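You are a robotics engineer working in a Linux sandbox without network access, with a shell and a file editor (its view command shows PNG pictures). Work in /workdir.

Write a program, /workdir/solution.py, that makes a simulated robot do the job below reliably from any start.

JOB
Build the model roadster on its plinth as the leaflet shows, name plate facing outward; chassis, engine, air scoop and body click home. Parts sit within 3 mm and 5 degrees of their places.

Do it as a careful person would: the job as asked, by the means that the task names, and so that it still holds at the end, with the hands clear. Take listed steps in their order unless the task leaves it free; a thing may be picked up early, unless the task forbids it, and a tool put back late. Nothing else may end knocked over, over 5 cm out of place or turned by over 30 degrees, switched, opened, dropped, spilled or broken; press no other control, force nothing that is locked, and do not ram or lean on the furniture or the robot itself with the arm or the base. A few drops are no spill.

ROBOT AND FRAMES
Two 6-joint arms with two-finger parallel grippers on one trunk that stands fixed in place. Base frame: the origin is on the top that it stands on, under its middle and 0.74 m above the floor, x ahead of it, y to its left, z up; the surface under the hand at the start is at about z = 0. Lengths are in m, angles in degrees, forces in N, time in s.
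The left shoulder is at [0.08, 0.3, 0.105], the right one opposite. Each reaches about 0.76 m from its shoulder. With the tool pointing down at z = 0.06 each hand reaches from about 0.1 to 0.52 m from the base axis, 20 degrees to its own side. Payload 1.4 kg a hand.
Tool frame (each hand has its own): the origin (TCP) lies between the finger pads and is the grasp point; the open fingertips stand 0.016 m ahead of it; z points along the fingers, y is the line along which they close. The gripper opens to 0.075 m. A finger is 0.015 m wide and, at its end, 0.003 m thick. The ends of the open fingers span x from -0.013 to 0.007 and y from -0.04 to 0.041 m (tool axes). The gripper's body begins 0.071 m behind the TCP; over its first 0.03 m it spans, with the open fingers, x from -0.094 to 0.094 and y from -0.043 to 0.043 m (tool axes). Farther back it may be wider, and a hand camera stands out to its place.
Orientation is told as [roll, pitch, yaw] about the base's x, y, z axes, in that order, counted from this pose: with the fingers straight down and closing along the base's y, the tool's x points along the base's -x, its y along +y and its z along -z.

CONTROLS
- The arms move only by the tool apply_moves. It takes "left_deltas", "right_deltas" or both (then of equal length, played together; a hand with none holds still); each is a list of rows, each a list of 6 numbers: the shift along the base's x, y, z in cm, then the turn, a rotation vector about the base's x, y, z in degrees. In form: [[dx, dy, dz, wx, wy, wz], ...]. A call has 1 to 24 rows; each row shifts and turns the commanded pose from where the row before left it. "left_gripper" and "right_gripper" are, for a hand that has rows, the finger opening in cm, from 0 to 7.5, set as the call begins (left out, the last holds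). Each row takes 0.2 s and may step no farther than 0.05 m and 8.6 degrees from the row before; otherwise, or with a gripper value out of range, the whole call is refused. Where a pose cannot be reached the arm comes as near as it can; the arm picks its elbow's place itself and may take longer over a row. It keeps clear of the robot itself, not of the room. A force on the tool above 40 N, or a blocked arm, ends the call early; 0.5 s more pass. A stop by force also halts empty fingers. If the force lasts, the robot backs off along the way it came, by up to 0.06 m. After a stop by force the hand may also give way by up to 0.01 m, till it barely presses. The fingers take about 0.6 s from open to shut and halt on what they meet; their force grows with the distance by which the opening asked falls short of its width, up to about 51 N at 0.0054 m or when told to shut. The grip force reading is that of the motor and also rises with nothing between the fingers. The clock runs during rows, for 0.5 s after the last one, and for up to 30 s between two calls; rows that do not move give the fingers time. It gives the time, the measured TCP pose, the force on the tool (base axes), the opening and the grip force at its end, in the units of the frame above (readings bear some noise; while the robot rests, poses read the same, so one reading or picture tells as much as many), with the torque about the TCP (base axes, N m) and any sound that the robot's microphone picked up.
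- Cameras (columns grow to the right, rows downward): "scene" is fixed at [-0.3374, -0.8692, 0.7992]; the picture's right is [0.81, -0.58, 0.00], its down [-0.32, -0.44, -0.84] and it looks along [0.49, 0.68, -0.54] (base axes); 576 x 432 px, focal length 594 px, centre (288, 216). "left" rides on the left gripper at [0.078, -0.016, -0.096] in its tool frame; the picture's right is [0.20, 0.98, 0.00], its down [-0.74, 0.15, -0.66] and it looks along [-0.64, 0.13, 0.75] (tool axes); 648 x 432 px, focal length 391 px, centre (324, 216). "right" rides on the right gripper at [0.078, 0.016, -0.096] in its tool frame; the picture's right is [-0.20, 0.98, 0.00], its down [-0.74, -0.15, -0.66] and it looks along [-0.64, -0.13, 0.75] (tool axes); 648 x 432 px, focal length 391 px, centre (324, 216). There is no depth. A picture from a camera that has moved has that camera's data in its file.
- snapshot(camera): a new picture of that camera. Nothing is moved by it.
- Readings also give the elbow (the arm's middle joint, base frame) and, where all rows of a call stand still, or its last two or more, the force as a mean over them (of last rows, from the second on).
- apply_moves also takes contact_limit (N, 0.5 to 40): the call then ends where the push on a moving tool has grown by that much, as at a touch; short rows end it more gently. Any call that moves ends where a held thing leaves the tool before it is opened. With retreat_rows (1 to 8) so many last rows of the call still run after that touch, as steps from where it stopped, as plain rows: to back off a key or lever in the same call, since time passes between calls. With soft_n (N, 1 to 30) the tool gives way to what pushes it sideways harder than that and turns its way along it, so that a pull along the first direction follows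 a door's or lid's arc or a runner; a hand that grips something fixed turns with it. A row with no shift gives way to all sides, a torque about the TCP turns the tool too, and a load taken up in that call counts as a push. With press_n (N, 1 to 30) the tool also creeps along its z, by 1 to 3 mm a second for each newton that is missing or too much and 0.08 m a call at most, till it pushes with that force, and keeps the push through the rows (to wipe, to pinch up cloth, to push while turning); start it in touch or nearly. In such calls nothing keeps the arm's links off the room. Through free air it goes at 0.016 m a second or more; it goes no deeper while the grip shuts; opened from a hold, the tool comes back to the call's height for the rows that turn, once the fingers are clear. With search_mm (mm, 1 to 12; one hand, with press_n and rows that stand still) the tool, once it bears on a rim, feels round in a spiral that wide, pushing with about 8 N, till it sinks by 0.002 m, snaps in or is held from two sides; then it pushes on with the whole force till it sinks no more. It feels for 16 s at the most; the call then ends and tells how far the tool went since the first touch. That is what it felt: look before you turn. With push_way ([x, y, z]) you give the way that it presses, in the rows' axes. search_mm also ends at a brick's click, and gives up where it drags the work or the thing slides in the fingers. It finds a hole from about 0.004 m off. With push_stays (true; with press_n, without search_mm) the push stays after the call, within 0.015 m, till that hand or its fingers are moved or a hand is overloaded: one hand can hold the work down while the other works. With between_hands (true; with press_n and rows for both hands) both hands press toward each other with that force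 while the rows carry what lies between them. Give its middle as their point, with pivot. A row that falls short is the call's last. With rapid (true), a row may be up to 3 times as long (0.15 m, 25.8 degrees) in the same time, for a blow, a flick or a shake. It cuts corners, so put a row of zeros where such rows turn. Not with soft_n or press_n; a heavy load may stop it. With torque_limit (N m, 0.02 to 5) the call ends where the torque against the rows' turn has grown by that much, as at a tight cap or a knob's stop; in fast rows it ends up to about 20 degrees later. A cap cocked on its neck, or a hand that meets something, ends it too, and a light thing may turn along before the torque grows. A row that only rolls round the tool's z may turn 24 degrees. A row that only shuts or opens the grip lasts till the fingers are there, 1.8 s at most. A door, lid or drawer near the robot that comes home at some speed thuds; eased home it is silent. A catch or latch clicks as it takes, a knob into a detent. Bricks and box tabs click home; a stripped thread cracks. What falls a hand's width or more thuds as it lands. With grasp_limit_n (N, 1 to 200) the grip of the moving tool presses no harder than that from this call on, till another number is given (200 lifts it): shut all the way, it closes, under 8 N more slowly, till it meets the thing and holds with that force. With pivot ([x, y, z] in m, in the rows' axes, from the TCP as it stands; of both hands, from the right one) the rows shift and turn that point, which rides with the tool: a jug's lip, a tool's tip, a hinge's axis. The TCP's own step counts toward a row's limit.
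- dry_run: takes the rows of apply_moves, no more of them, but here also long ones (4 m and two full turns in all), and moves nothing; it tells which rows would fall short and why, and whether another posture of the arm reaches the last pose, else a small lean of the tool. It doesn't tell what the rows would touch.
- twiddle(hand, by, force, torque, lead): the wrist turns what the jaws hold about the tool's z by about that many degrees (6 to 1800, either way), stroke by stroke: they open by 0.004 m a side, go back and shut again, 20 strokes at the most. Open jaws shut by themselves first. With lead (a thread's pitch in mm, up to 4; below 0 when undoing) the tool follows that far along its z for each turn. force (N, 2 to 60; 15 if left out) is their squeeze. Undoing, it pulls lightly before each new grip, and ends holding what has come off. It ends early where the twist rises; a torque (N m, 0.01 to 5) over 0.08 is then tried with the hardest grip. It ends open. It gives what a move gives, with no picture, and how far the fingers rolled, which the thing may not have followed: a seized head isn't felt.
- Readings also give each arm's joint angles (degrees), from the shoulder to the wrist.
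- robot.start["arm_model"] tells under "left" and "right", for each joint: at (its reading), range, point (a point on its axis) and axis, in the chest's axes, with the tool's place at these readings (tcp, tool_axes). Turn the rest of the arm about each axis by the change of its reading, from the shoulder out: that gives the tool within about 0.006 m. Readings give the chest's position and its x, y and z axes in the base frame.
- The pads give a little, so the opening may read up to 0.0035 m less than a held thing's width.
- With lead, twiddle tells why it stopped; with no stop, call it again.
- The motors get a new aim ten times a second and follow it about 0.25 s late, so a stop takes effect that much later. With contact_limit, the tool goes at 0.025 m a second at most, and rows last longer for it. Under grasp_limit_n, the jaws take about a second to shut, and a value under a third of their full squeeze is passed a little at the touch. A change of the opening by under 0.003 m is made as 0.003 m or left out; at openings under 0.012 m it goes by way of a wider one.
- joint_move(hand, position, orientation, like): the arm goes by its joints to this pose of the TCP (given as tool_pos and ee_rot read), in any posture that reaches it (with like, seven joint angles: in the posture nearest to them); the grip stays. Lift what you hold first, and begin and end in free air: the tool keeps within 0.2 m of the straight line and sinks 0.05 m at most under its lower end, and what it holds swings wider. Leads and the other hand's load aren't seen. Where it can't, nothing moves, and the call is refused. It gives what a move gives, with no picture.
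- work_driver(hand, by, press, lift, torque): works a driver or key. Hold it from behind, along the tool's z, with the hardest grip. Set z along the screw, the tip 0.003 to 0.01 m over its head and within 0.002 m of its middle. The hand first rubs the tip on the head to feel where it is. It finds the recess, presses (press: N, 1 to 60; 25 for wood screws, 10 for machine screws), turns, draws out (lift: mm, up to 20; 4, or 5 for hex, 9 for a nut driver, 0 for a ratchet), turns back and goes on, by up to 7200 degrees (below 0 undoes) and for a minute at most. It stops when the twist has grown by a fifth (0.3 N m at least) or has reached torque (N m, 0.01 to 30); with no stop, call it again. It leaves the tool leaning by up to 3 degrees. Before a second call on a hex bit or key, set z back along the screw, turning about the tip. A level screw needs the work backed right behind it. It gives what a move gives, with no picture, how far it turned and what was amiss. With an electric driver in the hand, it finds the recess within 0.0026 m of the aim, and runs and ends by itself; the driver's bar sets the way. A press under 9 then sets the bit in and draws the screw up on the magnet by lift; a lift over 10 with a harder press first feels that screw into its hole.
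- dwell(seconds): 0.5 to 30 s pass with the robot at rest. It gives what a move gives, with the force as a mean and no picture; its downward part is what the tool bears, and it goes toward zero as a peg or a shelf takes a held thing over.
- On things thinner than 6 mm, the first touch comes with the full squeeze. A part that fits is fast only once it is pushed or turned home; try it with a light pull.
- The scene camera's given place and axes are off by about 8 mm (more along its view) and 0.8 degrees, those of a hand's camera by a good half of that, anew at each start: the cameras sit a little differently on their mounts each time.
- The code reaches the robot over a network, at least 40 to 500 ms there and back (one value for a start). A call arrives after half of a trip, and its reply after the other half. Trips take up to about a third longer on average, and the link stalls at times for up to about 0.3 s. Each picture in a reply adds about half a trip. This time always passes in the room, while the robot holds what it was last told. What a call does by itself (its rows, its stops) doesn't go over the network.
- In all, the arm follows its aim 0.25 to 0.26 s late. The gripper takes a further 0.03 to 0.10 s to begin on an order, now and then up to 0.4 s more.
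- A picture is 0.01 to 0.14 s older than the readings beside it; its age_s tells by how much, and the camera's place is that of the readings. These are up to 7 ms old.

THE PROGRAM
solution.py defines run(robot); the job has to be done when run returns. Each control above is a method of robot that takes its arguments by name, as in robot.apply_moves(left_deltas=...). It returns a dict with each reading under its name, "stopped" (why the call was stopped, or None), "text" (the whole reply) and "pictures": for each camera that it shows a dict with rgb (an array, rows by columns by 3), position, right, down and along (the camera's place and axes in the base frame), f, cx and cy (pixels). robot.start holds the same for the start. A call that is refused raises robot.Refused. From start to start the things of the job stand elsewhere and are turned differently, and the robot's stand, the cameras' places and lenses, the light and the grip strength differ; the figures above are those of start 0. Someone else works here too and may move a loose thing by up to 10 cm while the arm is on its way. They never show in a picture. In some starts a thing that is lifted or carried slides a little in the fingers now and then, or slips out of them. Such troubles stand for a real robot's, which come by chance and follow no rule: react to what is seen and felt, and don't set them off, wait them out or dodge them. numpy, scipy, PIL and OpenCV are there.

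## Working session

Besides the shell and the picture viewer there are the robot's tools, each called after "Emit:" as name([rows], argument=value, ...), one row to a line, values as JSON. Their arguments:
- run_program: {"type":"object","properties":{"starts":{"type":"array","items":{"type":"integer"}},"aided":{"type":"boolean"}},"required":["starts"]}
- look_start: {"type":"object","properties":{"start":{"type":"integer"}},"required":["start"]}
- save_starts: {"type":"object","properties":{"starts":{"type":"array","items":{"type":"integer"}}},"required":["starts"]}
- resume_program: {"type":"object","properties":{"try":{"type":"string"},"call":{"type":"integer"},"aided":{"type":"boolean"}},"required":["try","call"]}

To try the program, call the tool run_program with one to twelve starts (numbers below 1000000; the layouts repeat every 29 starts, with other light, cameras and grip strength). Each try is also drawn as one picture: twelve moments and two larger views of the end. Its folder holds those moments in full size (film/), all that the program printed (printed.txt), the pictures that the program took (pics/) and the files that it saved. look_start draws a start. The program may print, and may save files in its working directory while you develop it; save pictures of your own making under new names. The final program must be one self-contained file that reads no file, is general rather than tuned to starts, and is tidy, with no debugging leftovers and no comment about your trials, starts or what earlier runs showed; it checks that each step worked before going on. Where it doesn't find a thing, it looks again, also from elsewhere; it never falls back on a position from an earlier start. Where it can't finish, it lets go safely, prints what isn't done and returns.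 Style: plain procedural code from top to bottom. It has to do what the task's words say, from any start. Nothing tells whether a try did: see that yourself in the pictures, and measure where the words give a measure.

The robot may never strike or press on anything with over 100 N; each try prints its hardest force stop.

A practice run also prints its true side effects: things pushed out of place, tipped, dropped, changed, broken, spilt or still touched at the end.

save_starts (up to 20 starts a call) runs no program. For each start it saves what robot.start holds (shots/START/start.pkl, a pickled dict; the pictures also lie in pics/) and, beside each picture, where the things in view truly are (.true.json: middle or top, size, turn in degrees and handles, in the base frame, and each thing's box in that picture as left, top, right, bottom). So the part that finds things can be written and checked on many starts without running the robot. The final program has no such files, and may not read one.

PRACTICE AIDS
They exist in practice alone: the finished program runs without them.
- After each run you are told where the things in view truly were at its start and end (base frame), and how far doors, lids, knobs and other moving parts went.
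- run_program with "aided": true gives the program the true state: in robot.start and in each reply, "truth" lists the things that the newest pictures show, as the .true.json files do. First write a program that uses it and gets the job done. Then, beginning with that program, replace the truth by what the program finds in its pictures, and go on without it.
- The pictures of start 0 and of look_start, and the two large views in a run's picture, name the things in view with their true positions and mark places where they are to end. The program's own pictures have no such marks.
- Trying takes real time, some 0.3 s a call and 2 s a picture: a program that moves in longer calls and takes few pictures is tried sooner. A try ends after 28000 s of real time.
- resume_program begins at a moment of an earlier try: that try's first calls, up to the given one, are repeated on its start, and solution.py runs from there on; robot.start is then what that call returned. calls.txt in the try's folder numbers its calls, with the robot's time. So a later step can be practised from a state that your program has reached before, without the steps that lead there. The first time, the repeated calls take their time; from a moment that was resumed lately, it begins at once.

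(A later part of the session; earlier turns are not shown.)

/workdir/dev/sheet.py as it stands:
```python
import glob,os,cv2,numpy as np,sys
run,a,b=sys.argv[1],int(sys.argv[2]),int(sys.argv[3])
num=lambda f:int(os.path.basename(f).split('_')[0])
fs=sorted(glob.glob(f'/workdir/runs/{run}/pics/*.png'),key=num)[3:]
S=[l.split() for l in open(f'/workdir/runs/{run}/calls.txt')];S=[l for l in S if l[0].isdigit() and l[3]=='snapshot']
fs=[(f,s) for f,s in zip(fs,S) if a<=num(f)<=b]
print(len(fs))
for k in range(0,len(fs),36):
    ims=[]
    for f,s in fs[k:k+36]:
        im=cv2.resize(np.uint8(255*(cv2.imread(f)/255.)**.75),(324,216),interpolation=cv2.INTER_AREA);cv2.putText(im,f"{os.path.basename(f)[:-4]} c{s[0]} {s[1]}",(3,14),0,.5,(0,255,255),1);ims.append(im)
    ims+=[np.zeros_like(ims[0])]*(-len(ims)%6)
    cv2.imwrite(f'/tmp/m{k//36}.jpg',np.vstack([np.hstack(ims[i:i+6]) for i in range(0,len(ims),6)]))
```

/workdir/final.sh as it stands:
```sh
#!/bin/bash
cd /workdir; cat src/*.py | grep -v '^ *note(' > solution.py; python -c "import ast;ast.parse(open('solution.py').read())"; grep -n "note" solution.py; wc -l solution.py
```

```bash
cat /tmp/t1.txt /tmp/t2.txt
```

```text
040_start157 42 (-0.0, 1.0, 0.0) ['lLw15:0>0 up0.00 [198. -60.   7.] o35', 'rLw22:29>36 up0.91 [ 255. -175.    8.] o42', 'rFw14:7>7 up1.00 [257.  30.  59.] o20'] 112
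040_start157 46 (0.0, 1.0, 0.0) ['rLw22:29>36 up0.91 [282. 228.   8.] o42', 'lFw14:0>0 up1.00 [257.  30.  59.] o20'] 64
040_start157 53 (0.07, 0.91, -0.41) ['rLw22:54>36 up0.91 [201. -67.   2.] o42', 'rFw14:7>7 up1.00 [257.  32.  58.] o20'] 48
040_start162 42 (0.0, -1.0, 0.0) ['lLw22:15>15 up0.00 [233. 256.  13.] o42', 'lLw22:30>35 up0.91 [355. 329.   8.] o42', 'lFw14:0>0 up1.00 [177. 102.  59.] o20'] 95
040_start162 45 (0.0, -1.0, 0.0) ['lLw22:37>37 up0.00 [ 258. -157.   13.] o42', 'rLw22:22>43 up0.91 [377. 107.   2.] o42', 'lFw22:0>0 up1.00 [177. 102.  59.] o32'] 89
040_start162 49 (0.0, -1.0, 0.0) ['lLw22:29>36 up0.91 [368. 207.   2.] o42', 'lFw22:0>0 up1.00 [177. 102.  59.] o32'] 20
040_start166 42 (0.0, 1.0, -0.0) ['lLw22:22>22 up0.00 [314. 170.  13.] o42', 'rLw22:37>28 up0.91 [254. 165.   2.] o42', 'rFw14:22>22 up1.00 [405. -38.  59.] o20'] 28
040_start166 46 (0.0, 1.0, -0.0) ['lLw22:22>43 up0.91 [192.  12.   2.] o42', 'rFw22:14>14 up1.00 [405. -38.  59.] o32'] 4
040_start166 53 (-0.03, -1.0, -0.05) ['lLw22:32>36 up0.91 [279.  76.   2.] o42', 'rFw22:14>14 up1.00 [405. -38.  58.] o32'] 16
031_start128 42 (0.0, 1.0, 0.0) ['lLw15:0>0 up0.00 [198. -60.   7.] o35', 'rLw22:29>36 up0.91 [ 255. -175.    8.] o42', 'rFw14:7>7 up1.00 [259.  31.  59.] o20'] 114
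031_start128 46 (-0.0, 1.0, 0.0) ['rLw22:29>36 up0.91 [ 290. -103.    2.] o42', 'rFw14:7>7 up1.00 [259.  31.  59.] o20'] 64
031_start133 46 (0.0, -1.0, 0.0) ['lLw22:15>15 up0.00 [337. 303.  13.] o42', 'lLw22:37>28 up0.91 [240. 295.   8.] o42', 'lFw14:0>0 up1.00 [177. 103.  59.] o20'] 93
031_start133 50 (0.0, -1.0, 0.0) ['lLw22:29>36 up0.91 [355. 329.   8.] o42', 'lFw14:0>0 up1.00 [177. 103.  59.] o20'] 22
031_start141 42 (-0.0, -1.0, 0.01) ['lLw22:15>15 up0.00 [303. 268.  13.] o42', 'lLw22:30>35 up0.91 [271.  69.   2.] o42', 'rFw22:0>0 up1.00 [389. -13.  59.] o32'] 29
031_start141 46 (0.0, -1.0, 0.0) ['rLw22:37>28 up0.91 [ 197. -149.    2.] o42', 'rFw22:7>7 up1.00 [389. -13.  59.] o32'] 6
029_start99 50 (-0.0, 1.0, 0.0) ['lLw15:0>0 up0.00 [185. -60.   7.] o35', 'rLw22:29>36 up0.91 [ 348. -245.    8.] o42', 'rFw14:7>7 up1.00 [258.  31.  59.] o20'] 147
029_start99 54 (0.0, 1.0, -0.0) ['rLw22:30>36 up0.91 [265. 210.   8.] o42', 'lFw14:0>0 up1.00 [258.  31.  59.] o20'] 62
029_start112 44 (0.03, -1.0, -0.03) ['lLw22:13>15 up0.00 [453. 323.  13.] o42', 'lLw22:37>28 up0.91 [158. -99.   2.] o42', 'rFw22:7>7 up1.00 [389. -13.  58.] o32'] 29
```

```bash
kill -- -$(cat /tmp/bash_jobs.1000/17b9aa3c3290/pid) 2>/dev/null; cd /workdir && cat /tmp/t1.txt /tmp/t2.txt | tail -n +10 | cut -c1-200 | tail -14; ./final.sh && diff dev/solution_044.py solution.py; awk 'length>130' solution.py | wc -l; cp solution.py dev/solution_045.py; rm -rf dev/src_045; cp -r src dev/src_045; md5sum solution.py
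```

```text
031_start128 42 (0.0, 1.0, 0.0) ['lLw15:0>0 up0.00 [198. -60.   7.] o35', 'rLw22:29>36 up0.91 [ 255. -175.    8.] o42', 'rFw14:7>7 up1.00 [259.  31.  59.] o20'] 114
031_start128 46 (-0.0, 1.0, 0.0) ['rLw22:29>36 up0.91 [ 290. -103.    2.] o42', 'rFw14:7>7 up1.00 [259.  31.  59.] o20'] 64
031_start133 46 (0.0, -1.0, 0.0) ['lLw22:15>15 up0.00 [337. 303.  13.] o42', 'lLw22:37>28 up0.91 [240. 295.   8.] o42', 'lFw14:0>0 up1.00 [177. 103.  59.] o20'] 93
031_start133 50 (0.0, -1.0, 0.0) ['lLw22:29>36 up0.91 [355. 329.   8.] o42', 'lFw14:0>0 up1.00 [177. 103.  59.] o20'] 22
031_start141 42 (-0.0, -1.0, 0.01) ['lLw22:15>15 up0.00 [303. 268.  13.] o42', 'lLw22:30>35 up0.91 [271.  69.   2.] o42', 'rFw22:0>0 up1.00 [389. -13.  59.] o32'] 29
031_start141 46 (0.0, -1.0, 0.0) ['rLw22:37>28 up0.91 [ 197. -149.    2.] o42', 'rFw22:7>7 up1.00 [389. -13.  59.] o32'] 6
029_start99 50 (-0.0, 1.0, 0.0) ['lLw15:0>0 up0.00 [185. -60.   7.] o35', 'rLw22:29>36 up0.91 [ 348. -245.    8.] o42', 'rFw14:7>7 up1.00 [258.  31.  59.] o20'] 147
029_start99 54 (0.0, 1.0, -0.0) ['rLw22:30>36 up0.91 [265. 210.   8.] o42', 'lFw14:0>0 up1.00 [258.  31.  59.] o20'] 62
029_start112 44 (0.03, -1.0, -0.03) ['lLw22:13>15 up0.00 [453. 323.  13.] o42', 'lLw22:37>28 up0.91 [158. -99.   2.] o42', 'rFw22:7>7 up1.00 [389. -13.  58.] o32'] 29
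029_start112 46 (0.01, -1.0, -0.02) ['lLw22:13>15 up0.00 [211. 141.   7.] o42', 'lLw22:30>35 up0.91 [203. 112.   2.] o42', 'rFw14:15>14 up1.00 [389. -13.  58.] o20'] 22
029_start112 50 (-0.0, -1.0, -0.0) ['rLw22:30>36 up0.91 [ 379. -134.    2.] o42', 'rFw14:15>14 up1.00 [389. -13.  58.] o20'] 8
2367 solution.py
1450a1451
> STEEP = 35 * DEG
1634a1636,1637
>     if thing["kind"] == "air scoop" and abs(thing["pose"][2, 2]) < 0.5:  # from its side to a lean from which it falls upright
>         rests[0] = turn(24 * DEG * unit(np.cross(thing["pose"][2, :3], UP)))
1689a1693,1694
>     if final and thing["kind"] == "air scoop":  # a steep hand cannot click it home, and until then it is easily knocked off
>         costs[1:] += 2 * REGRASP * (at_goal[:, None, :, 2, 2] > -np.cos(STEEP))
2104c2109
<     clicks = step[4] and (apart(leg["origin"], goal)[0] < 0.01 or tool_now(arm)[2, 2] < -np.cos(35 * DEG))
---
>     clicks = step[4] and (apart(leg["origin"], goal)[0] < 0.01 or tool_now(arm)[2, 2] < -np.cos(STEEP))
0
3c43fc346d8eac743837809012d29ced  solution.py
```

Emit:
run_program(starts=[232,236,238,242,244,247,249,251,253,254,256,257], aided=false)

```text
start 232: the program ran to its end; ended at 1245 s after 612 calls; force stops 0; side effects: none; picture: runs/046_start232/film.png
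truly, at the start (base frame, m): model plinth middle [0.239, 0.018, 0.019], turned -114.0 degrees; thin-tyred axle middle [0.39, 0.371, 0.022], turned 114.0 degrees; fat-tyred axle middle [0.258, 0.206, 0.025], turned -101.0 degrees; model radiator middle [0.402, 0.144, 0.015], turned -93.0 degrees; bucket seat middle [0.39, 0.035, 0.016], turned -85.0 degrees; bucket seat middle [0.353, -0.25, 0.022], turned 96.0 degrees; spare wheel middle [0.317, -0.322, 0.015], turned -86.0 degrees; model windscreen middle [0.382, -0.197, 0.02], turned -176.0 degrees; name plate middle [0.388, -0.302, 0.019], turned -86.0 degrees; model chassis middle [0.226, 0.349, 0.019], turned 58.0 degrees; model engine middle [0.422, 0.233, 0.017], turned 173.0 degrees; air scoop middle [0.381, 0.289, 0.014], turned -132.0 degrees; roadster body middle [0.224, -0.238, 0.023], turned -169.0 degrees; chassis parts board middle [0.33, 0.29, 0.005], turned -90.0 degrees; coach parts board middle [0.308, -0.257, 0.008], turned -86.0 degrees; flannel middle [0.276, 0.55, 0.016], its own corners [[0.392, 0.6, 0.001], [0.328, 0.517, 0.001], [0.198, 0.481, 0.001], [0.202, 0.631, 0.001]], 33% lying open
truly, at the end (base frame, m): model plinth middle [0.239, 0.018, 0.019], turned -114.0 degrees; thin-tyred axle middle [0.219, -0.046, 0.03], turned 66.0 degrees; fat-tyred axle middle [0.269, 0.067, 0.033], turned -114.0 degrees; model radiator middle [0.213, -0.059, 0.057], turned -114.0 degrees; bucket seat middle [0.269, 0.037, 0.063], turned -114.0 degrees; bucket seat middle [0.248, 0.047, 0.063], turned -114.0 degrees; spare wheel middle [0.272, 0.072, 0.073], turned -114.0 degrees; model windscreen middle [0.244, 0.01, 0.073], turned 66.0 degrees; name plate middle [0.186, 0.042, 0.027], turned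 -114.0 degrees; model chassis middle [0.244, 0.011, 0.041], turned -114.0 degrees; model engine middle [0.225, -0.032, 0.053], turned -115.0 degrees; air scoop middle [0.225, -0.031, 0.067], turned -114.0 degrees; roadster body middle [0.258, 0.042, 0.059], turned -114.0 degrees; flannel middle [0.276, 0.55, 0.016], its own corners [[0.392, 0.6, 0.001], [0.328, 0.517, 0.001], [0.198, 0.481, 0.001], [0.202, 0.631, 0.001]], 33% lying open; chassis parts board middle [0.33, 0.29, 0.005], turned -90.0 degrees; coach parts board middle [0.306, -0.256, 0.008], turned -87.0 degrees
The roadster is built.

start 236: the program ran to its end; ended at 1527 s after 775 calls; force stops 0; side effects: none; picture: runs/046_start236/film.png
truly, at the start (base frame, m): model plinth middle [0.338, 0.054, 0.019], turned -169.0 degrees; thin-tyred axle middle [0.386, 0.404, 0.022], turned 0.0 degrees; fat-tyred axle middle [0.384, 0.28, 0.025], turned 0.0 degrees; model radiator middle [0.305, 0.204, 0.009], turned 90.0 degrees; bucket seat middle [0.409, -0.184, 0.022], turned -11.0 degrees; spare wheel middle [0.38, -0.277, 0.015], turned -83.0 degrees; model windscreen middle [0.437, -0.149, 0.02], turned -173.0 degrees; name plate middle [0.45, -0.254, 0.019], turned -83.0 degrees; model chassis middle [0.268, 0.369, 0.018], turned 71.0 degrees; model engine middle [0.45, 0.248, 0.017], turned 114.0 degrees; air scoop middle [0.453, 0.361, 0.014], turned 14.0 degrees; roadster body middle [0.267, -0.236, 0.023], turned -107.0 degrees; chassis parts board middle [0.38, 0.34, 0.005], turned -90.0 degrees; coach parts board middle [0.367, -0.213, 0.008], turned -83.0 degrees; roadster leaflet middle [0.619, 0.082, 0.133], turned -90.0 degrees; flannel middle [0.326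, 0.6, 0.016], its own corners [[0.442, 0.65, 0.001], [0.378, 0.567, 0.001], [0.248, 0.531, 0.001], [0.252, 0.681, 0.001]], 33% lying open
truly, at the end (base frame, m): model plinth middle [0.338, 0.054, 0.019], turned -169.0 degrees; thin-tyred axle middle [0.275, 0.034, 0.03], turned 12.0 degrees; fat-tyred axle middle [0.396, 0.059, 0.033], turned -169.0 degrees; bucket seat middle [0.366, 0.064, 0.063], turned -170.0 degrees; bucket seat middle [0.37, 0.041, 0.063], turned -169.0 degrees; spare wheel middle [0.401, 0.06, 0.073], turned -26.0 degrees; model windscreen middle [0.334, 0.046, 0.073], turned -169.0 degrees; name plate middle [0.327, 0.112, 0.027], turned -169.0 degrees; model chassis middle [0.335, 0.046, 0.041], turned -169.0 degrees; model engine middle [0.289, 0.037, 0.053], turned -168.0 degrees; air scoop middle [0.29, 0.037, 0.067], turned -169.0 degrees; roadster body middle [0.369, 0.053, 0.059], turned -169.0 degrees; flannel middle [0.326, 0.6, 0.016], its own corners [[0.442, 0.65, 0.001], [0.378, 0.567, 0.001], [0.248, 0.531, 0.001], [0.252, 0.681, 0.001]], 33% lying open; chassis parts board middle [0.38, 0.34, 0.005], turned -90.0 degrees; orange t-shirt middle [0.115, -0.666, 0.026], its own corners (two of the hem, then the upper outer ends) [[0.026, -0.619, 0.002], [0.143, -0.737, 0.002], [0.162, -0.715, 0.016], [0.093, -0.592, 0.001]], the middle of its top edge [0.223, -0.73, 0.008], 20% lying open; coach parts board middle [0.369, -0.213, 0.008], turned -83.0 degrees
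The roadster is built.

start 238: the program ran to its end; ended at 1397 s after 698 calls; force stops 0; side effects: none; picture: runs/046_start238/film.png
truly, at the start (base frame, m): model plinth middle [0.371, 0.062, 0.019], turned 16.0 degrees; thin-tyred axle middle [0.387, 0.407, 0.022], turned -1.0 degrees; fat-tyred axle middle [0.384, 0.283, 0.025], turned -1.0 degrees; model radiator middle [0.391, 0.199, 0.015], turned -85.0 degrees; bucket seat middle [0.415, -0.079, 0.022], turned 98.0 degrees; bucket seat middle [0.409, -0.19, 0.022], turned 25.0 degrees; spare wheel middle [0.387, -0.26, 0.015], turned -85.0 degrees; model windscreen middle [0.45, -0.134, 0.02], turned -175.0 degrees; name plate middle [0.459, -0.239, 0.019], turned -85.0 degrees; model chassis middle [0.28, 0.288, 0.019], turned 118.0 degrees; model engine middle [0.489, 0.399, 0.017], turned -173.0 degrees; air scoop middle [0.486, 0.244, 0.014], turned 137.0 degrees; roadster body middle [0.289, -0.141, 0.023], turned -143.0 degrees; chassis parts board middle [0.38, 0.343, 0.005], turned -91.0 degrees; coach parts board middle [0.377, -0.195, 0.008], turned -85.0 degrees; roadster leaflet middle [0.613, 0.047, 0.133], turned -90.0 degrees
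truly, at the end (base frame, m): model plinth middle [0.371, 0.062, 0.019], turned 16.0 degrees; thin-tyred axle middle [0.433, 0.088, 0.03], turned 16.0 degrees; fat-tyred axle middle [0.312, 0.055, 0.033], turned -164.0 degrees; model radiator middle [0.447, 0.091, 0.057], turned 16.0 degrees; bucket seat middle [0.337, 0.073, 0.063], turned 15.0 degrees; bucket seat middle [0.343, 0.05, 0.063], turned 16.0 degrees; spare wheel middle [0.308, 0.052, 0.073], turned -41.0 degrees; model windscreen middle [0.374, 0.07, 0.073], turned -164.0 degrees; name plate middle [0.387, 0.006, 0.027], turned 16.0 degrees; model chassis middle [0.373, 0.07, 0.041], turned 15.0 degrees; model engine middle [0.419, 0.083, 0.053], turned 16.0 degrees; air scoop middle [0.417, 0.083, 0.067], turned 15.0 degrees; roadster body middle [0.34, 0.061, 0.059], turned 15.0 degrees; flannel middle [0.326, 0.6, 0.016], its own corners [[0.442, 0.65, 0.001], [0.378, 0.567, 0.001], [0.248, 0.531, 0.001], [0.252, 0.681, 0.001]], 33% lying open; chassis parts board middle [0.381, 0.344, 0.005], turned -91.0 degrees; orange t-shirt middle [0.115, -0.666, 0.026], its own corners (two of the hem, then the upper outer ends) [[0.026, -0.619, 0.002], [0.143, -0.737, 0.002], [0.162, -0.715, 0.016], [0.093, -0.592, 0.001]], the middle of its top edge [0.223, -0.73, 0.008], 20% lying open
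The roadster is built.

start 242: the program ran to its end; ended at 1867 s after 955 calls; force stops 0; side effects: none; picture: runs/046_start242/film.png
truly, at the start (base frame, m): model plinth middle [0.307, 0.066, 0.019], turned 3.0 degrees; thin-tyred axle middle [0.386, 0.404, 0.022], turned 0.0 degrees; fat-tyred axle middle [0.384, 0.28, 0.025], turned 0.0 degrees; model radiator middle [0.485, 0.242, 0.021], turned -25.0 degrees; bucket seat middle [0.385, -0.053, 0.014], turned -125.0 degrees; bucket seat middle [0.29, -0.287, 0.022], turned 172.0 degrees; spare wheel middle [0.384, -0.256, 0.015], turned -91.0 degrees; model windscreen middle [0.459, -0.137, 0.02], turned 179.0 degrees; name plate middle [0.457, -0.242, 0.019], turned -91.0 degrees; model chassis middle [0.26, 0.273, 0.018], turned 153.0 degrees; model engine middle [0.484, 0.356, 0.017], turned 75.0 degrees; air scoop middle [0.317, 0.394, 0.014], turned 105.0 degrees; roadster body middle [0.271, -0.146, 0.023], turned 125.0 degrees; chassis parts board middle [0.38, 0.34, 0.005], turned -90.0 degrees; coach parts board middle [0.38, -0.191, 0.008], turned -91.0 degrees; roadster leaflet middle [0.621, 0.053, 0.133], turned -90.0 degrees
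truly, at the end (base frame, m): model plinth middle [0.307, 0.066, 0.019], turned 3.0 degrees; thin-tyred axle middle [0.371, 0.078, 0.03], turned 3.0 degrees; fat-tyred axle middle [0.249, 0.072, 0.033], turned 3.0 degrees; model radiator middle [0.387, 0.079, 0.057], turned 4.0 degrees; bucket seat middle [0.276, 0.084, 0.063], turned 1.0 degrees; bucket seat middle [0.277, 0.061, 0.063], turned 5.0 degrees; spare wheel middle [0.243, 0.07, 0.073], turned 140.0 degrees; model windscreen middle [0.311, 0.074, 0.073], turned -177.0 degrees; name plate middle [0.31, 0.008, 0.027], turned 4.0 degrees; model chassis middle [0.31, 0.074, 0.041], turned 3.0 degrees; model engine middle [0.357, 0.077, 0.053], turned 4.0 degrees; air scoop middle [0.356, 0.077, 0.067], turned 3.0 degrees; roadster body middle [0.276, 0.072, 0.059], turned 3.0 degrees; flannel middle [0.326, 0.6, 0.016], its own corners [[0.442, 0.65, 0.001], [0.378, 0.567, 0.001], [0.248, 0.531, 0.001], [0.252, 0.681, 0.001]], 33% lying open; chassis parts board middle [0.381, 0.34, 0.005], turned -90.0 degrees; orange t-shirt middle [0.115, -0.666, 0.026], its own corners (two of the hem, then the upper outer ends) [[0.026, -0.619, 0.002], [0.143, -0.737, 0.002], [0.162, -0.715, 0.016], [0.093, -0.592, 0.001]], the middle of its top edge [0.223, -0.73, 0.008], 20% lying open
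The roadster is built.

start 244: the program ran to its end; ended at 1302 s after 658 calls; force stops 0; side effects: none; picture: runs/046_start244/film.png
truly, at the start (base frame, m): model plinth middle [0.316, 0.032, 0.019], turned 174.0 degrees; thin-tyred axle middle [0.341, 0.353, 0.022], turned -2.0 degrees; fat-tyred axle middle [0.335, 0.229, 0.025], turned -2.0 degrees; model radiator middle [0.249, 0.19, 0.021], turned -137.0 degrees; bucket seat middle [0.335, -0.161, 0.022], turned -90.0 degrees; bucket seat middle [0.423, -0.133, 0.022], turned -178.0 degrees; spare wheel middle [0.335, -0.305, 0.015], turned -90.0 degrees; model windscreen middle [0.408, -0.185, 0.02], turned 180.0 degrees; name plate middle [0.408, -0.29, 0.019], turned -90.0 degrees; model chassis middle [0.259, 0.33, 0.019], turned 71.0 degrees; model engine middle [0.401, 0.331, 0.017], turned -125.0 degrees; air scoop middle [0.46, 0.251, 0.007], turned 87.0 degrees; roadster body middle [0.246, -0.242, 0.023], turned 167.0 degrees; chassis parts board middle [0.333, 0.29, 0.005], turned -92.0 degrees; coach parts board middle [0.33, -0.24, 0.008], turned -90.0 degrees; flannel middle [0.276, 0.55, 0.016], its own corners [[0.392, 0.6, 0.001], [0.328, 0.517, 0.001], [0.198, 0.481, 0.001], [0.202, 0.631, 0.001]], 33% lying open
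truly, at the end (base frame, m): model plinth middle [0.316, 0.032, 0.019], turned 174.0 degrees; thin-tyred axle middle [0.249, 0.032, 0.03], turned -6.0 degrees; fat-tyred axle middle [0.373, 0.018, 0.033], turned -6.0 degrees; model radiator middle [0.235, 0.033, 0.057], turned 173.0 degrees; bucket seat middle [0.346, 0.033, 0.063], turned 174.0 degrees; bucket seat middle [0.344, 0.01, 0.063], turned 175.0 degrees; spare wheel middle [0.378, 0.018, 0.073], turned -64.0 degrees; model windscreen middle [0.31, 0.025, 0.073], turned 174.0 degrees; name plate middle [0.322, 0.09, 0.027], turned 174.0 degrees; model chassis middle [0.311, 0.025, 0.041], turned 174.0 degrees; model engine middle [0.264, 0.03, 0.053], turned 174.0 degrees; air scoop middle [0.266, 0.03, 0.067], turned 174.0 degrees; roadster body middle [0.345, 0.022, 0.059], turned 174.0 degrees; flannel middle [0.276, 0.55, 0.016], its own corners [[0.392, 0.6, 0.001], [0.328, 0.517, 0.001], [0.198, 0.481, 0.001], [0.202, 0.631, 0.001]], 33% lying open; chassis parts board middle [0.33, 0.295, 0.005], turned -93.0 degrees; coach parts board middle [0.329, -0.241, 0.008], turned -90.0 degrees
The roadster is built.

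start 247: the program ran to its end; ended at 1582 s after 771 calls; force stops 0; side effects: none; picture: runs/046_start247/film.png
truly, at the start (base frame, m): model plinth middle [0.32, 0.064, 0.019], turned 166.0 degrees; thin-tyred axle middle [0.376, 0.415, 0.022], turned -12.0 degrees; fat-tyred axle middle [0.402, 0.294, 0.025], turned -12.0 degrees; model radiator middle [0.491, 0.324, 0.015], turned 169.0 degrees; bucket seat middle [0.38, -0.094, 0.022], turned 78.0 degrees; bucket seat middle [0.316, -0.25, 0.022], turned -72.0 degrees; spare wheel middle [0.398, -0.255, 0.015], turned -83.0 degrees; model windscreen middle [0.457, -0.127, 0.02], turned -173.0 degrees; name plate middle [0.469, -0.231, 0.019], turned -83.0 degrees; model chassis middle [0.293, 0.398, 0.019], turned 93.0 degrees; model engine middle [0.485, 0.392, 0.016], turned -52.0 degrees; air scoop middle [0.437, 0.336, 0.014], turned -99.0 degrees; roadster body middle [0.314, -0.132, 0.023], turned -87.0 degrees; chassis parts board middle [0.357, 0.353, 0.005], turned -102.0 degrees; coach parts board middle [0.386, -0.191, 0.008], turned -83.0 degrees; roadster leaflet middle [0.62, 0.07, 0.133], turned -90.0 degrees
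truly, at the end (base frame, m): model plinth middle [0.32, 0.064, 0.019], turned 166.0 degrees; thin-tyred axle middle [0.254, 0.073, 0.03], turned 166.0 degrees; fat-tyred axle middle [0.375, 0.042, 0.033], turned -14.0 degrees; model radiator middle [0.24, 0.076, 0.057], turned 165.0 degrees; bucket seat middle [0.344, 0.038, 0.063], turned 165.0 degrees; bucket seat middle [0.35, 0.06, 0.063], turned 166.0 degrees; spare wheel middle [0.379, 0.041, 0.073], turned -110.0 degrees; model windscreen middle [0.314, 0.058, 0.073], turned 166.0 degrees; name plate middle [0.334, 0.12, 0.027], turned 165.0 degrees; model chassis middle [0.315, 0.057, 0.041], turned 166.0 degrees; model engine middle [0.269, 0.069, 0.053], turned 166.0 degrees; air scoop middle [0.27, 0.069, 0.067], turned 166.0 degrees; roadster body middle [0.348, 0.049, 0.059], turned 165.0 degrees; flannel middle [0.326, 0.6, 0.016], its own corners [[0.442, 0.65, 0.001], [0.378, 0.567, 0.001], [0.248, 0.531, 0.001], [0.252, 0.681, 0.001]], 33% lying open; chassis parts board middle [0.358, 0.353, 0.005], turned -102.0 degrees; orange t-shirt middle [0.115, -0.666, 0.026], its own corners (two of the hem, then the upper outer ends) [[0.026, -0.619, 0.002], [0.143, -0.737, 0.002], [0.162, -0.715, 0.016], [0.093, -0.592, 0.001]], the middle of its top edge [0.223, -0.73, 0.008], 20% lying open
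The roadster is built.

start 249: the program ran to its end; ended at 2614 s after 970 calls; force stops 0; side effects: none; picture: runs/046_start249/film.png
truly, at the start (base frame, m): model plinth middle [0.223, 0.097, 0.019], turned 171.0 degrees; thin-tyred axle middle [0.297, 0.414, 0.022], turned 98.0 degrees; fat-tyred axle middle [0.284, 0.28, 0.025], turned 0.0 degrees; model radiator middle [0.354, 0.227, 0.021], turned 157.0 degrees; bucket seat middle [0.332, -0.055, 0.016], turned -120.0 degrees; bucket seat middle [0.145, -0.267, 0.014], turned -7.0 degrees; spare wheel middle [0.286, -0.259, 0.015], turned -91.0 degrees; model windscreen middle [0.361, -0.14, 0.02], turned 179.0 degrees; name plate middle [0.359, -0.245, 0.019], turned -91.0 degrees; model chassis middle [0.21, 0.336, 0.019], turned -90.0 degrees; model engine middle [0.374, 0.356, 0.017], turned 19.0 degrees; air scoop middle [0.408, 0.295, 0.007], turned -119.0 degrees; roadster body middle [0.17, -0.085, 0.022], turned 157.0 degrees; chassis parts board middle [0.28, 0.34, 0.005], turned -90.0 degrees; coach parts board middle [0.282, -0.194, 0.008], turned -91.0 degrees; roadster leaflet middle [0.517, 0.058, 0.133], turned -91.0 degrees
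truly, at the end (base frame, m): model plinth middle [0.223, 0.097, 0.019], turned 171.0 degrees; thin-tyred axle middle [0.157, 0.101, 0.03], turned -9.0 degrees; fat-tyred axle middle [0.279, 0.079, 0.033], turned 171.0 degrees; model radiator middle [0.141, 0.103, 0.057], turned 170.0 degrees; bucket seat middle [0.332, -0.055, 0.016], turned -120.0 degrees; bucket seat middle [0.145, -0.267, 0.014], turned -7.0 degrees; spare wheel middle [0.286, -0.259, 0.015], turned -91.0 degrees; name plate middle [0.359, -0.245, 0.019], turned -91.0 degrees; model chassis middle [0.217, 0.091, 0.041], turned 171.0 degrees; model engine middle [0.171, 0.098, 0.053], turned 170.0 degrees; air scoop middle [0.472, 0.295, 0.007], turned -103.0 degrees; roadster body middle [0.17, -0.085, 0.022], turned 157.0 degrees; flannel middle [0.226, 0.6, 0.016], its own corners [[0.342, 0.65, 0.001], [0.278, 0.567, 0.001], [0.148, 0.531, 0.001], [0.152, 0.681, 0.001]], 33% lying open; chassis parts board middle [0.28, 0.34, 0.005], turned -90.0 degrees; coach parts board middle [0.282, -0.194, 0.008], turned -91.0 degrees; orange t-shirt middle [0.015, -0.666, 0.026], its own corners (two of the hem, then the upper outer ends) [[-0.074, -0.619, 0.002], [0.043, -0.737, 0.002], [0.062, -0.715, 0.016], [-0.007, -0.592, 0.001]], the middle of its top edge [0.123, -0.73, 0.008], 20% lying open
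Not done: air scoop, seat, seat, body, spare wheel, windscreen, name plate

start 251: the program ran to its end; ended at 1418 s after 654 calls; force stops 0; side effects: none; picture: runs/046_start251/film.png
truly, at the start (base frame, m): model plinth middle [0.27, -0.09, 0.019], turned -25.0 degrees; fat-tyred axle middle [0.334, 0.13, 0.025], turned 0.0 degrees; model radiator middle [0.413, 0.141, 0.021], turned 2.0 degrees; bucket seat middle [0.371, -0.231, 0.022], turned 26.0 degrees; bucket seat middle [0.298, -0.333, 0.022], turned 172.0 degrees; spare wheel middle [0.335, -0.405, 0.015], turned -90.0 degrees; model windscreen middle [0.408, -0.285, 0.02], turned 180.0 degrees; name plate middle [0.408, -0.39, 0.019], turned -90.0 degrees; model chassis middle [0.214, 0.23, 0.018], turned -38.0 degrees; model engine middle [0.4, 0.224, 0.017], turned 86.0 degrees; air scoop middle [0.281, 0.046, 0.008], turned 23.0 degrees; roadster body middle [0.227, -0.271, 0.023], turned -90.0 degrees; coach parts board middle [0.33, -0.34, 0.008], turned -90.0 degrees; chassis parts board middle [0.33, 0.19, 0.005], turned -90.0 degrees; roadster leaflet middle [0.555, -0.14, 0.133], turned -90.0 degrees; flannel middle [0.276, 0.45, 0.016], its own corners [[0.392, 0.5, 0.001], [0.328, 0.417, 0.001], [0.198, 0.381, 0.001], [0.202, 0.531, 0.001]], 33% lying open
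truly, at the end (base frame, m): model plinth middle [0.27, -0.09, 0.019], turned -25.0 degrees; thin-tyred axle middle [0.334, -0.11, 0.03], turned -25.0 degrees; fat-tyred axle middle [0.221, -0.059, 0.033], turned -25.0 degrees; model radiator middle [0.347, -0.117, 0.057], turned -25.0 degrees; bucket seat middle [0.251, -0.06, 0.063], turned -28.0 degrees; bucket seat middle [0.241, -0.081, 0.063], turned -24.0 degrees; spare wheel middle [0.216, -0.056, 0.073], turned -23.0 degrees; model windscreen middle [0.278, -0.085, 0.073], turned 155.0 degrees; name plate middle [0.246, -0.143, 0.027], turned -25.0 degrees; model chassis middle [0.277, -0.084, 0.041], turned -25.0 degrees; model engine middle [0.32, -0.105, 0.053], turned -25.0 degrees; air scoop middle [0.318, -0.104, 0.067], turned -25.0 degrees; roadster body middle [0.246, -0.07, 0.059], turned -25.0 degrees; flannel middle [0.276, 0.45, 0.016], its own corners [[0.392, 0.5, 0.001], [0.328, 0.417, 0.001], [0.198, 0.381, 0.001], [0.202, 0.531, 0.001]], 33% lying open; coach parts board middle [0.329, -0.34, 0.008], turned -90.0 degrees; chassis parts board middle [0.329, 0.19, 0.005], turned -90.0 degrees
The roadster is built.

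start 253: the program ran to its end; ended at 1949 s after 919 calls; force stops 0; side effects: none; picture: runs/046_start253/film.png
truly, at the start (base frame, m): model plinth middle [0.345, -0.049, 0.019], turned 4.0 degrees; thin-tyred axle middle [0.386, 0.304, 0.022], turned 0.0 degrees; fat-tyred axle middle [0.384, 0.18, 0.025], turned 0.0 degrees; model radiator middle [0.45, 0.199, 0.021], turned 73.0 degrees; bucket seat middle [0.385, -0.211, 0.022], turned -90.0 degrees; bucket seat middle [0.49, -0.26, 0.022], turned -29.0 degrees; spare wheel middle [0.385, -0.355, 0.015], turned -90.0 degrees; model windscreen middle [0.458, -0.235, 0.02], turned 180.0 degrees; name plate middle [0.458, -0.34, 0.019], turned -90.0 degrees; model chassis middle [0.273, 0.218, 0.019], turned 73.0 degrees; model engine middle [0.451, 0.268, 0.017], turned -59.0 degrees; air scoop middle [0.503, 0.139, 0.007], turned 80.0 degrees; roadster body middle [0.272, -0.327, 0.023], turned 168.0 degrees; coach parts board middle [0.38, -0.29, 0.008], turned -90.0 degrees; chassis parts board middle [0.38, 0.24, 0.005], turned -90.0 degrees; flannel middle [0.326, 0.5, 0.016], its own corners [[0.442, 0.55, 0.001], [0.378, 0.467, 0.001], [0.248, 0.431, 0.001], [0.252, 0.581, 0.001]], 33% lying open
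truly, at the end (base frame, m): model plinth middle [0.345, -0.049, 0.019], turned 4.0 degrees; thin-tyred axle middle [0.411, -0.037, 0.03], turned 4.0 degrees; fat-tyred axle middle [0.286, -0.045, 0.033], turned 4.0 degrees; model radiator middle [0.426, -0.036, 0.057], turned 4.0 degrees; bucket seat middle [0.316, -0.055, 0.063], turned 4.0 degrees; model windscreen middle [0.35, -0.041, 0.073], turned 4.0 degrees; name plate middle [0.35, -0.107, 0.027], turned 4.0 degrees; model chassis middle [0.349, -0.041, 0.041], turned 4.0 degrees; model engine middle [0.396, -0.038, 0.053], turned 4.0 degrees; air scoop middle [0.394, -0.038, 0.067], turned 3.0 degrees; roadster body middle [0.315, -0.044, 0.059], turned 4.0 degrees; flannel middle [0.326, 0.5, 0.016], its own corners [[0.442, 0.55, 0.001], [0.378, 0.467, 0.001], [0.247, 0.431, 0.001], [0.252, 0.581, 0.001]], 33% lying open; coach parts board middle [0.38, -0.29, 0.008], turned -90.0 degrees; chassis parts board middle [0.379, 0.24, 0.005], turned -90.0 degrees; orange t-shirt middle [0.115, -0.766, 0.026], its own corners (two of the hem, then the upper outer ends) [[0.026, -0.719, 0.002], [0.143, -0.837, 0.002], [0.162, -0.815, 0.016], [0.093, -0.692, 0.001]], the middle of its top edge [0.223, -0.83, 0.008], 20% lying open
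The roadster is built.

start 254: the program ran to its end; ended at 1990 s after 873 calls; force stops 0; side effects: none; picture: runs/046_start254/film.png
truly, at the start (base frame, m): model plinth middle [0.366, 0.079, 0.019], turned -98.0 degrees; thin-tyred axle middle [0.336, 0.404, 0.022], turned 0.0 degrees; fat-tyred axle middle [0.334, 0.28, 0.025], turned 0.0 degrees; model radiator middle [0.392, 0.372, 0.021], turned -87.0 degrees; bucket seat middle [0.345, -0.088, 0.022], turned -154.0 degrees; bucket seat middle [0.413, -0.33, 0.01], turned 0.0 degrees; spare wheel middle [0.335, -0.255, 0.015], turned -90.0 degrees; model windscreen middle [0.408, -0.135, 0.02], turned 180.0 degrees; name plate middle [0.408, -0.24, 0.019], turned -90.0 degrees; model chassis middle [0.26, 0.336, 0.019], turned -90.0 degrees; model engine middle [0.42, 0.29, 0.017], turned 45.0 degrees; air scoop middle [0.446, 0.233, 0.012], turned -116.0 degrees; roadster body middle [0.218, -0.159, 0.023], turned 52.0 degrees; chassis parts board middle [0.33, 0.34, 0.005], turned -90.0 degrees; coach parts board middle [0.33, -0.19, 0.008], turned -90.0 degrees; roadster leaflet middle [0.57, 0.07, 0.133], turned -90.0 degrees
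truly, at the end (base frame, m): model plinth middle [0.366, 0.079, 0.019], turned -98.0 degrees; thin-tyred axle middle [0.364, 0.013, 0.03], turned 82.0 degrees; fat-tyred axle middle [0.38, 0.136, 0.033], turned -98.0 degrees; model radiator middle [0.362, -0.003, 0.057], turned -98.0 degrees; bucket seat middle [0.388, 0.106, 0.063], turned -97.0 degrees; bucket seat middle [0.366, 0.109, 0.063], turned -98.0 degrees; spare wheel middle [0.381, 0.14, 0.073], turned 72.0 degrees; model windscreen middle [0.372, 0.072, 0.073], turned -98.0 degrees; name plate middle [0.308, 0.087, 0.027], turned -99.0 degrees; model chassis middle [0.372, 0.074, 0.041], turned -98.0 degrees; model engine middle [0.366, 0.027, 0.053], turned -97.0 degrees; air scoop middle [0.366, 0.028, 0.067], turned -97.0 degrees; roadster body middle [0.377, 0.107, 0.059], turned -98.0 degrees; flannel middle [0.276, 0.6, 0.016], its own corners [[0.392, 0.65, 0.001], [0.328, 0.567, 0.001], [0.196, 0.53, 0.002], [0.202, 0.681, 0.001]], 33% lying open; chassis parts board middle [0.331, 0.341, 0.005], turned -90.0 degrees; orange t-shirt middle [0.065, -0.666, 0.026], its own corners (two of the hem, then the upper outer ends) [[-0.024, -0.619, 0.002], [0.093, -0.737, 0.002], [0.112, -0.715, 0.016], [0.043, -0.592, 0.001]], the middle of its top edge [0.173, -0.73, 0.008], 20% lying open
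The roadster is built.

start 256: the program ran to its end; ended at 1443 s after 607 calls; force stops 0; side effects: none; picture: runs/046_start256/film.png
truly, at the start (base frame, m): model plinth middle [0.276, 0.031, 0.019], turned -90.0 degrees; thin-tyred axle middle [0.321, 0.367, 0.022], turned 2.0 degrees; fat-tyred axle middle [0.352, 0.225, 0.025], turned 173.0 degrees; model radiator middle [0.399, 0.231, 0.021], turned -178.0 degrees; bucket seat middle [0.361, -0.139, 0.022], turned -65.0 degrees; bucket seat middle [0.281, -0.305, 0.022], turned -120.0 degrees; spare wheel middle [0.344, -0.309, 0.015], turned -93.0 degrees; model windscreen middle [0.423, -0.193, 0.02], turned 177.0 degrees; name plate middle [0.418, -0.298, 0.019], turned -93.0 degrees; model chassis middle [0.248, 0.296, 0.019], turned -88.0 degrees; model engine middle [0.391, 0.351, 0.017], turned -105.0 degrees; air scoop middle [0.439, 0.194, 0.012], turned -51.0 degrees; roadster body middle [0.242, -0.175, 0.023], turned -170.0 degrees; chassis parts board middle [0.318, 0.303, 0.005], turned -88.0 degrees; coach parts board middle [0.343, -0.244, 0.008], turned -93.0 degrees; flannel middle [0.276, 0.55, 0.016], its own corners [[0.392, 0.6, 0.001], [0.328, 0.517, 0.001], [0.198, 0.481, 0.001], [0.202, 0.631, 0.001]], 33% lying open
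truly, at the end (base frame, m): model plinth middle [0.276, 0.031, 0.019], turned -90.0 degrees; thin-tyred axle middle [0.282, -0.036, 0.03], turned 90.0 degrees; fat-tyred axle middle [0.284, 0.088, 0.033], turned -90.0 degrees; model radiator middle [0.283, -0.05, 0.057], turned -91.0 degrees; bucket seat middle [0.295, 0.06, 0.063], turned -90.0 degrees; bucket seat middle [0.272, 0.06, 0.063], turned -90.0 degrees; spare wheel middle [0.284, 0.094, 0.073], turned -115.0 degrees; model windscreen middle [0.283, 0.025, 0.073], turned 89.0 degrees; name plate middle [0.218, 0.031, 0.027], turned -90.0 degrees; model chassis middle [0.284, 0.027, 0.041], turned -90.0 degrees; model engine middle [0.283, -0.021, 0.053], turned -91.0 degrees; air scoop middle [0.283, -0.019, 0.067], turned -91.0 degrees; roadster body middle [0.284, 0.061, 0.059], turned -90.0 degrees; flannel middle [0.276, 0.55, 0.016], its own corners [[0.392, 0.6, 0.001], [0.328, 0.517, 0.001], [0.197, 0.481, 0.001], [0.202, 0.631, 0.001]], 33% lying open; chassis parts board middle [0.317, 0.303, 0.005], turned -88.0 degrees; coach parts board middle [0.343, -0.244, 0.008], turned -93.0 degrees
The roadster is built.

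start 257: the program ran to its end; ended at 2714 s after 1462 calls; force stops 1, the hardest at 40 N; side effects: none; picture: runs/046_start257/film.png
truly, at the start (base frame, m): model plinth middle [0.349, -0.031, 0.019], turned 13.0 degrees; thin-tyred axle middle [0.386, 0.304, 0.022], turned 0.0 degrees; fat-tyred axle middle [0.384, 0.18, 0.025], turned 0.0 degrees; model radiator middle [0.479, 0.201, 0.021], turned -82.0 degrees; bucket seat middle [0.384, -0.171, 0.022], turned 95.0 degrees; bucket seat middle [0.331, -0.401, 0.019], turned -99.0 degrees; spare wheel middle [0.381, -0.346, 0.015], turned -91.0 degrees; model windscreen middle [0.457, -0.228, 0.02], turned 179.0 degrees; name plate middle [0.454, -0.333, 0.019], turned -91.0 degrees; model chassis middle [0.26, 0.262, 0.018], turned -121.0 degrees; model engine middle [0.473, 0.293, 0.017], turned -46.0 degrees; air scoop middle [0.502, 0.147, 0.007], turned -71.0 degrees; roadster body middle [0.284, -0.302, 0.023], turned 17.0 degrees; coach parts board middle [0.377, -0.281, 0.008], turned -91.0 degrees; chassis parts board middle [0.38, 0.24, 0.005], turned -90.0 degrees; flannel middle [0.326, 0.5, 0.016], its own corners [[0.442, 0.55, 0.001], [0.378, 0.467, 0.001], [0.248, 0.431, 0.001], [0.252, 0.581, 0.001]], 33% lying open
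truly, at the end (base frame, m): model plinth middle [0.319, -0.026, 0.019], turned 14.0 degrees; thin-tyred axle middle [0.381, -0.003, 0.03], turned 14.0 degrees; fat-tyred axle middle [0.26, -0.034, 0.033], turned -166.0 degrees; model radiator middle [0.396, 0.001, 0.057], turned 14.0 degrees; bucket seat middle [0.285, -0.015, 0.063], turned 14.0 degrees; bucket seat middle [0.291, -0.037, 0.063], turned 14.0 degrees; spare wheel middle [0.256, -0.034, 0.073], turned 70.0 degrees; model windscreen middle [0.322, -0.017, 0.073], turned -166.0 degrees; name plate middle [0.334, -0.083, 0.027], turned 15.0 degrees; model chassis middle [0.321, -0.018, 0.041], turned 14.0 degrees; model engine middle [0.367, -0.006, 0.053], turned 15.0 degrees; air scoop middle [0.365, -0.006, 0.067], turned 14.0 degrees; roadster body middle [0.288, -0.026, 0.059], turned 14.0 degrees; flannel middle [0.326, 0.5, 0.016], its own corners [[0.442, 0.55, 0.001], [0.378, 0.467, 0.001], [0.248, 0.431, 0.001], [0.252, 0.581, 0.001]], 33% lying open; coach parts board middle [0.377, -0.281, 0.008], turned -91.0 degrees; chassis parts board middle [0.38, 0.24, 0.005], turned -90.0 degrees
The roadster is built.
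```

```bash
cd /workdir/dev && python sheet.py 046_start249 300 2000; grep -n -i "stop\|force" ../runs/046_start257/calls.txt | head; cat ../runs/046_start257/printed.txt
```

```text
310
The roadster is built.
```

View /tmp/m0.jpg

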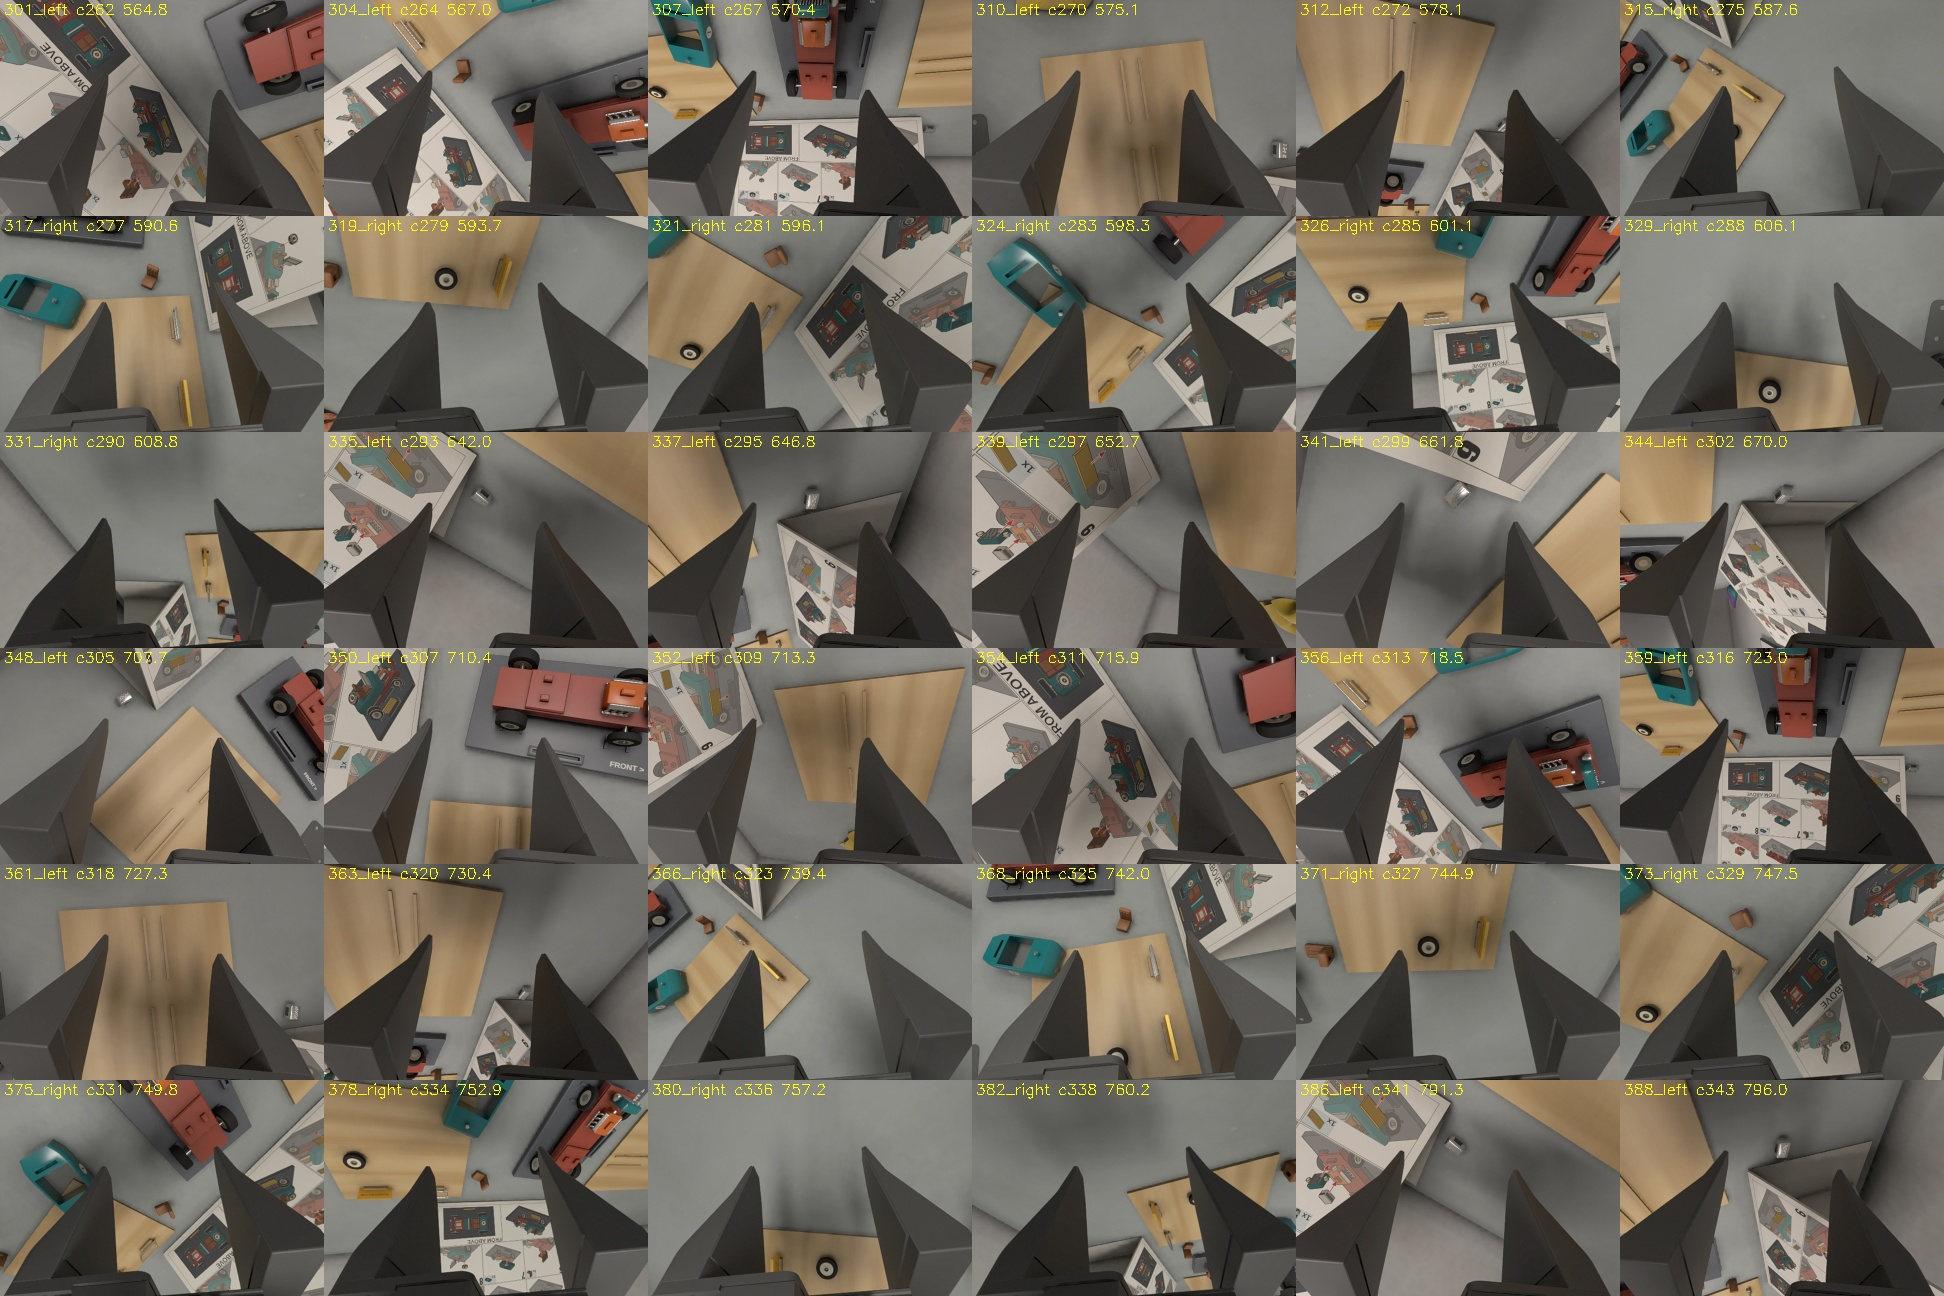

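Emit:
save_starts(starts=[249,257])

```text
shots/249: start.pkl, pics/000_scene.true.json, pics/000_right.true.json, pics/000_left.true.json
shots/257: start.pkl, pics/000_scene.true.json, pics/000_right.true.json, pics/000_left.true.json
```

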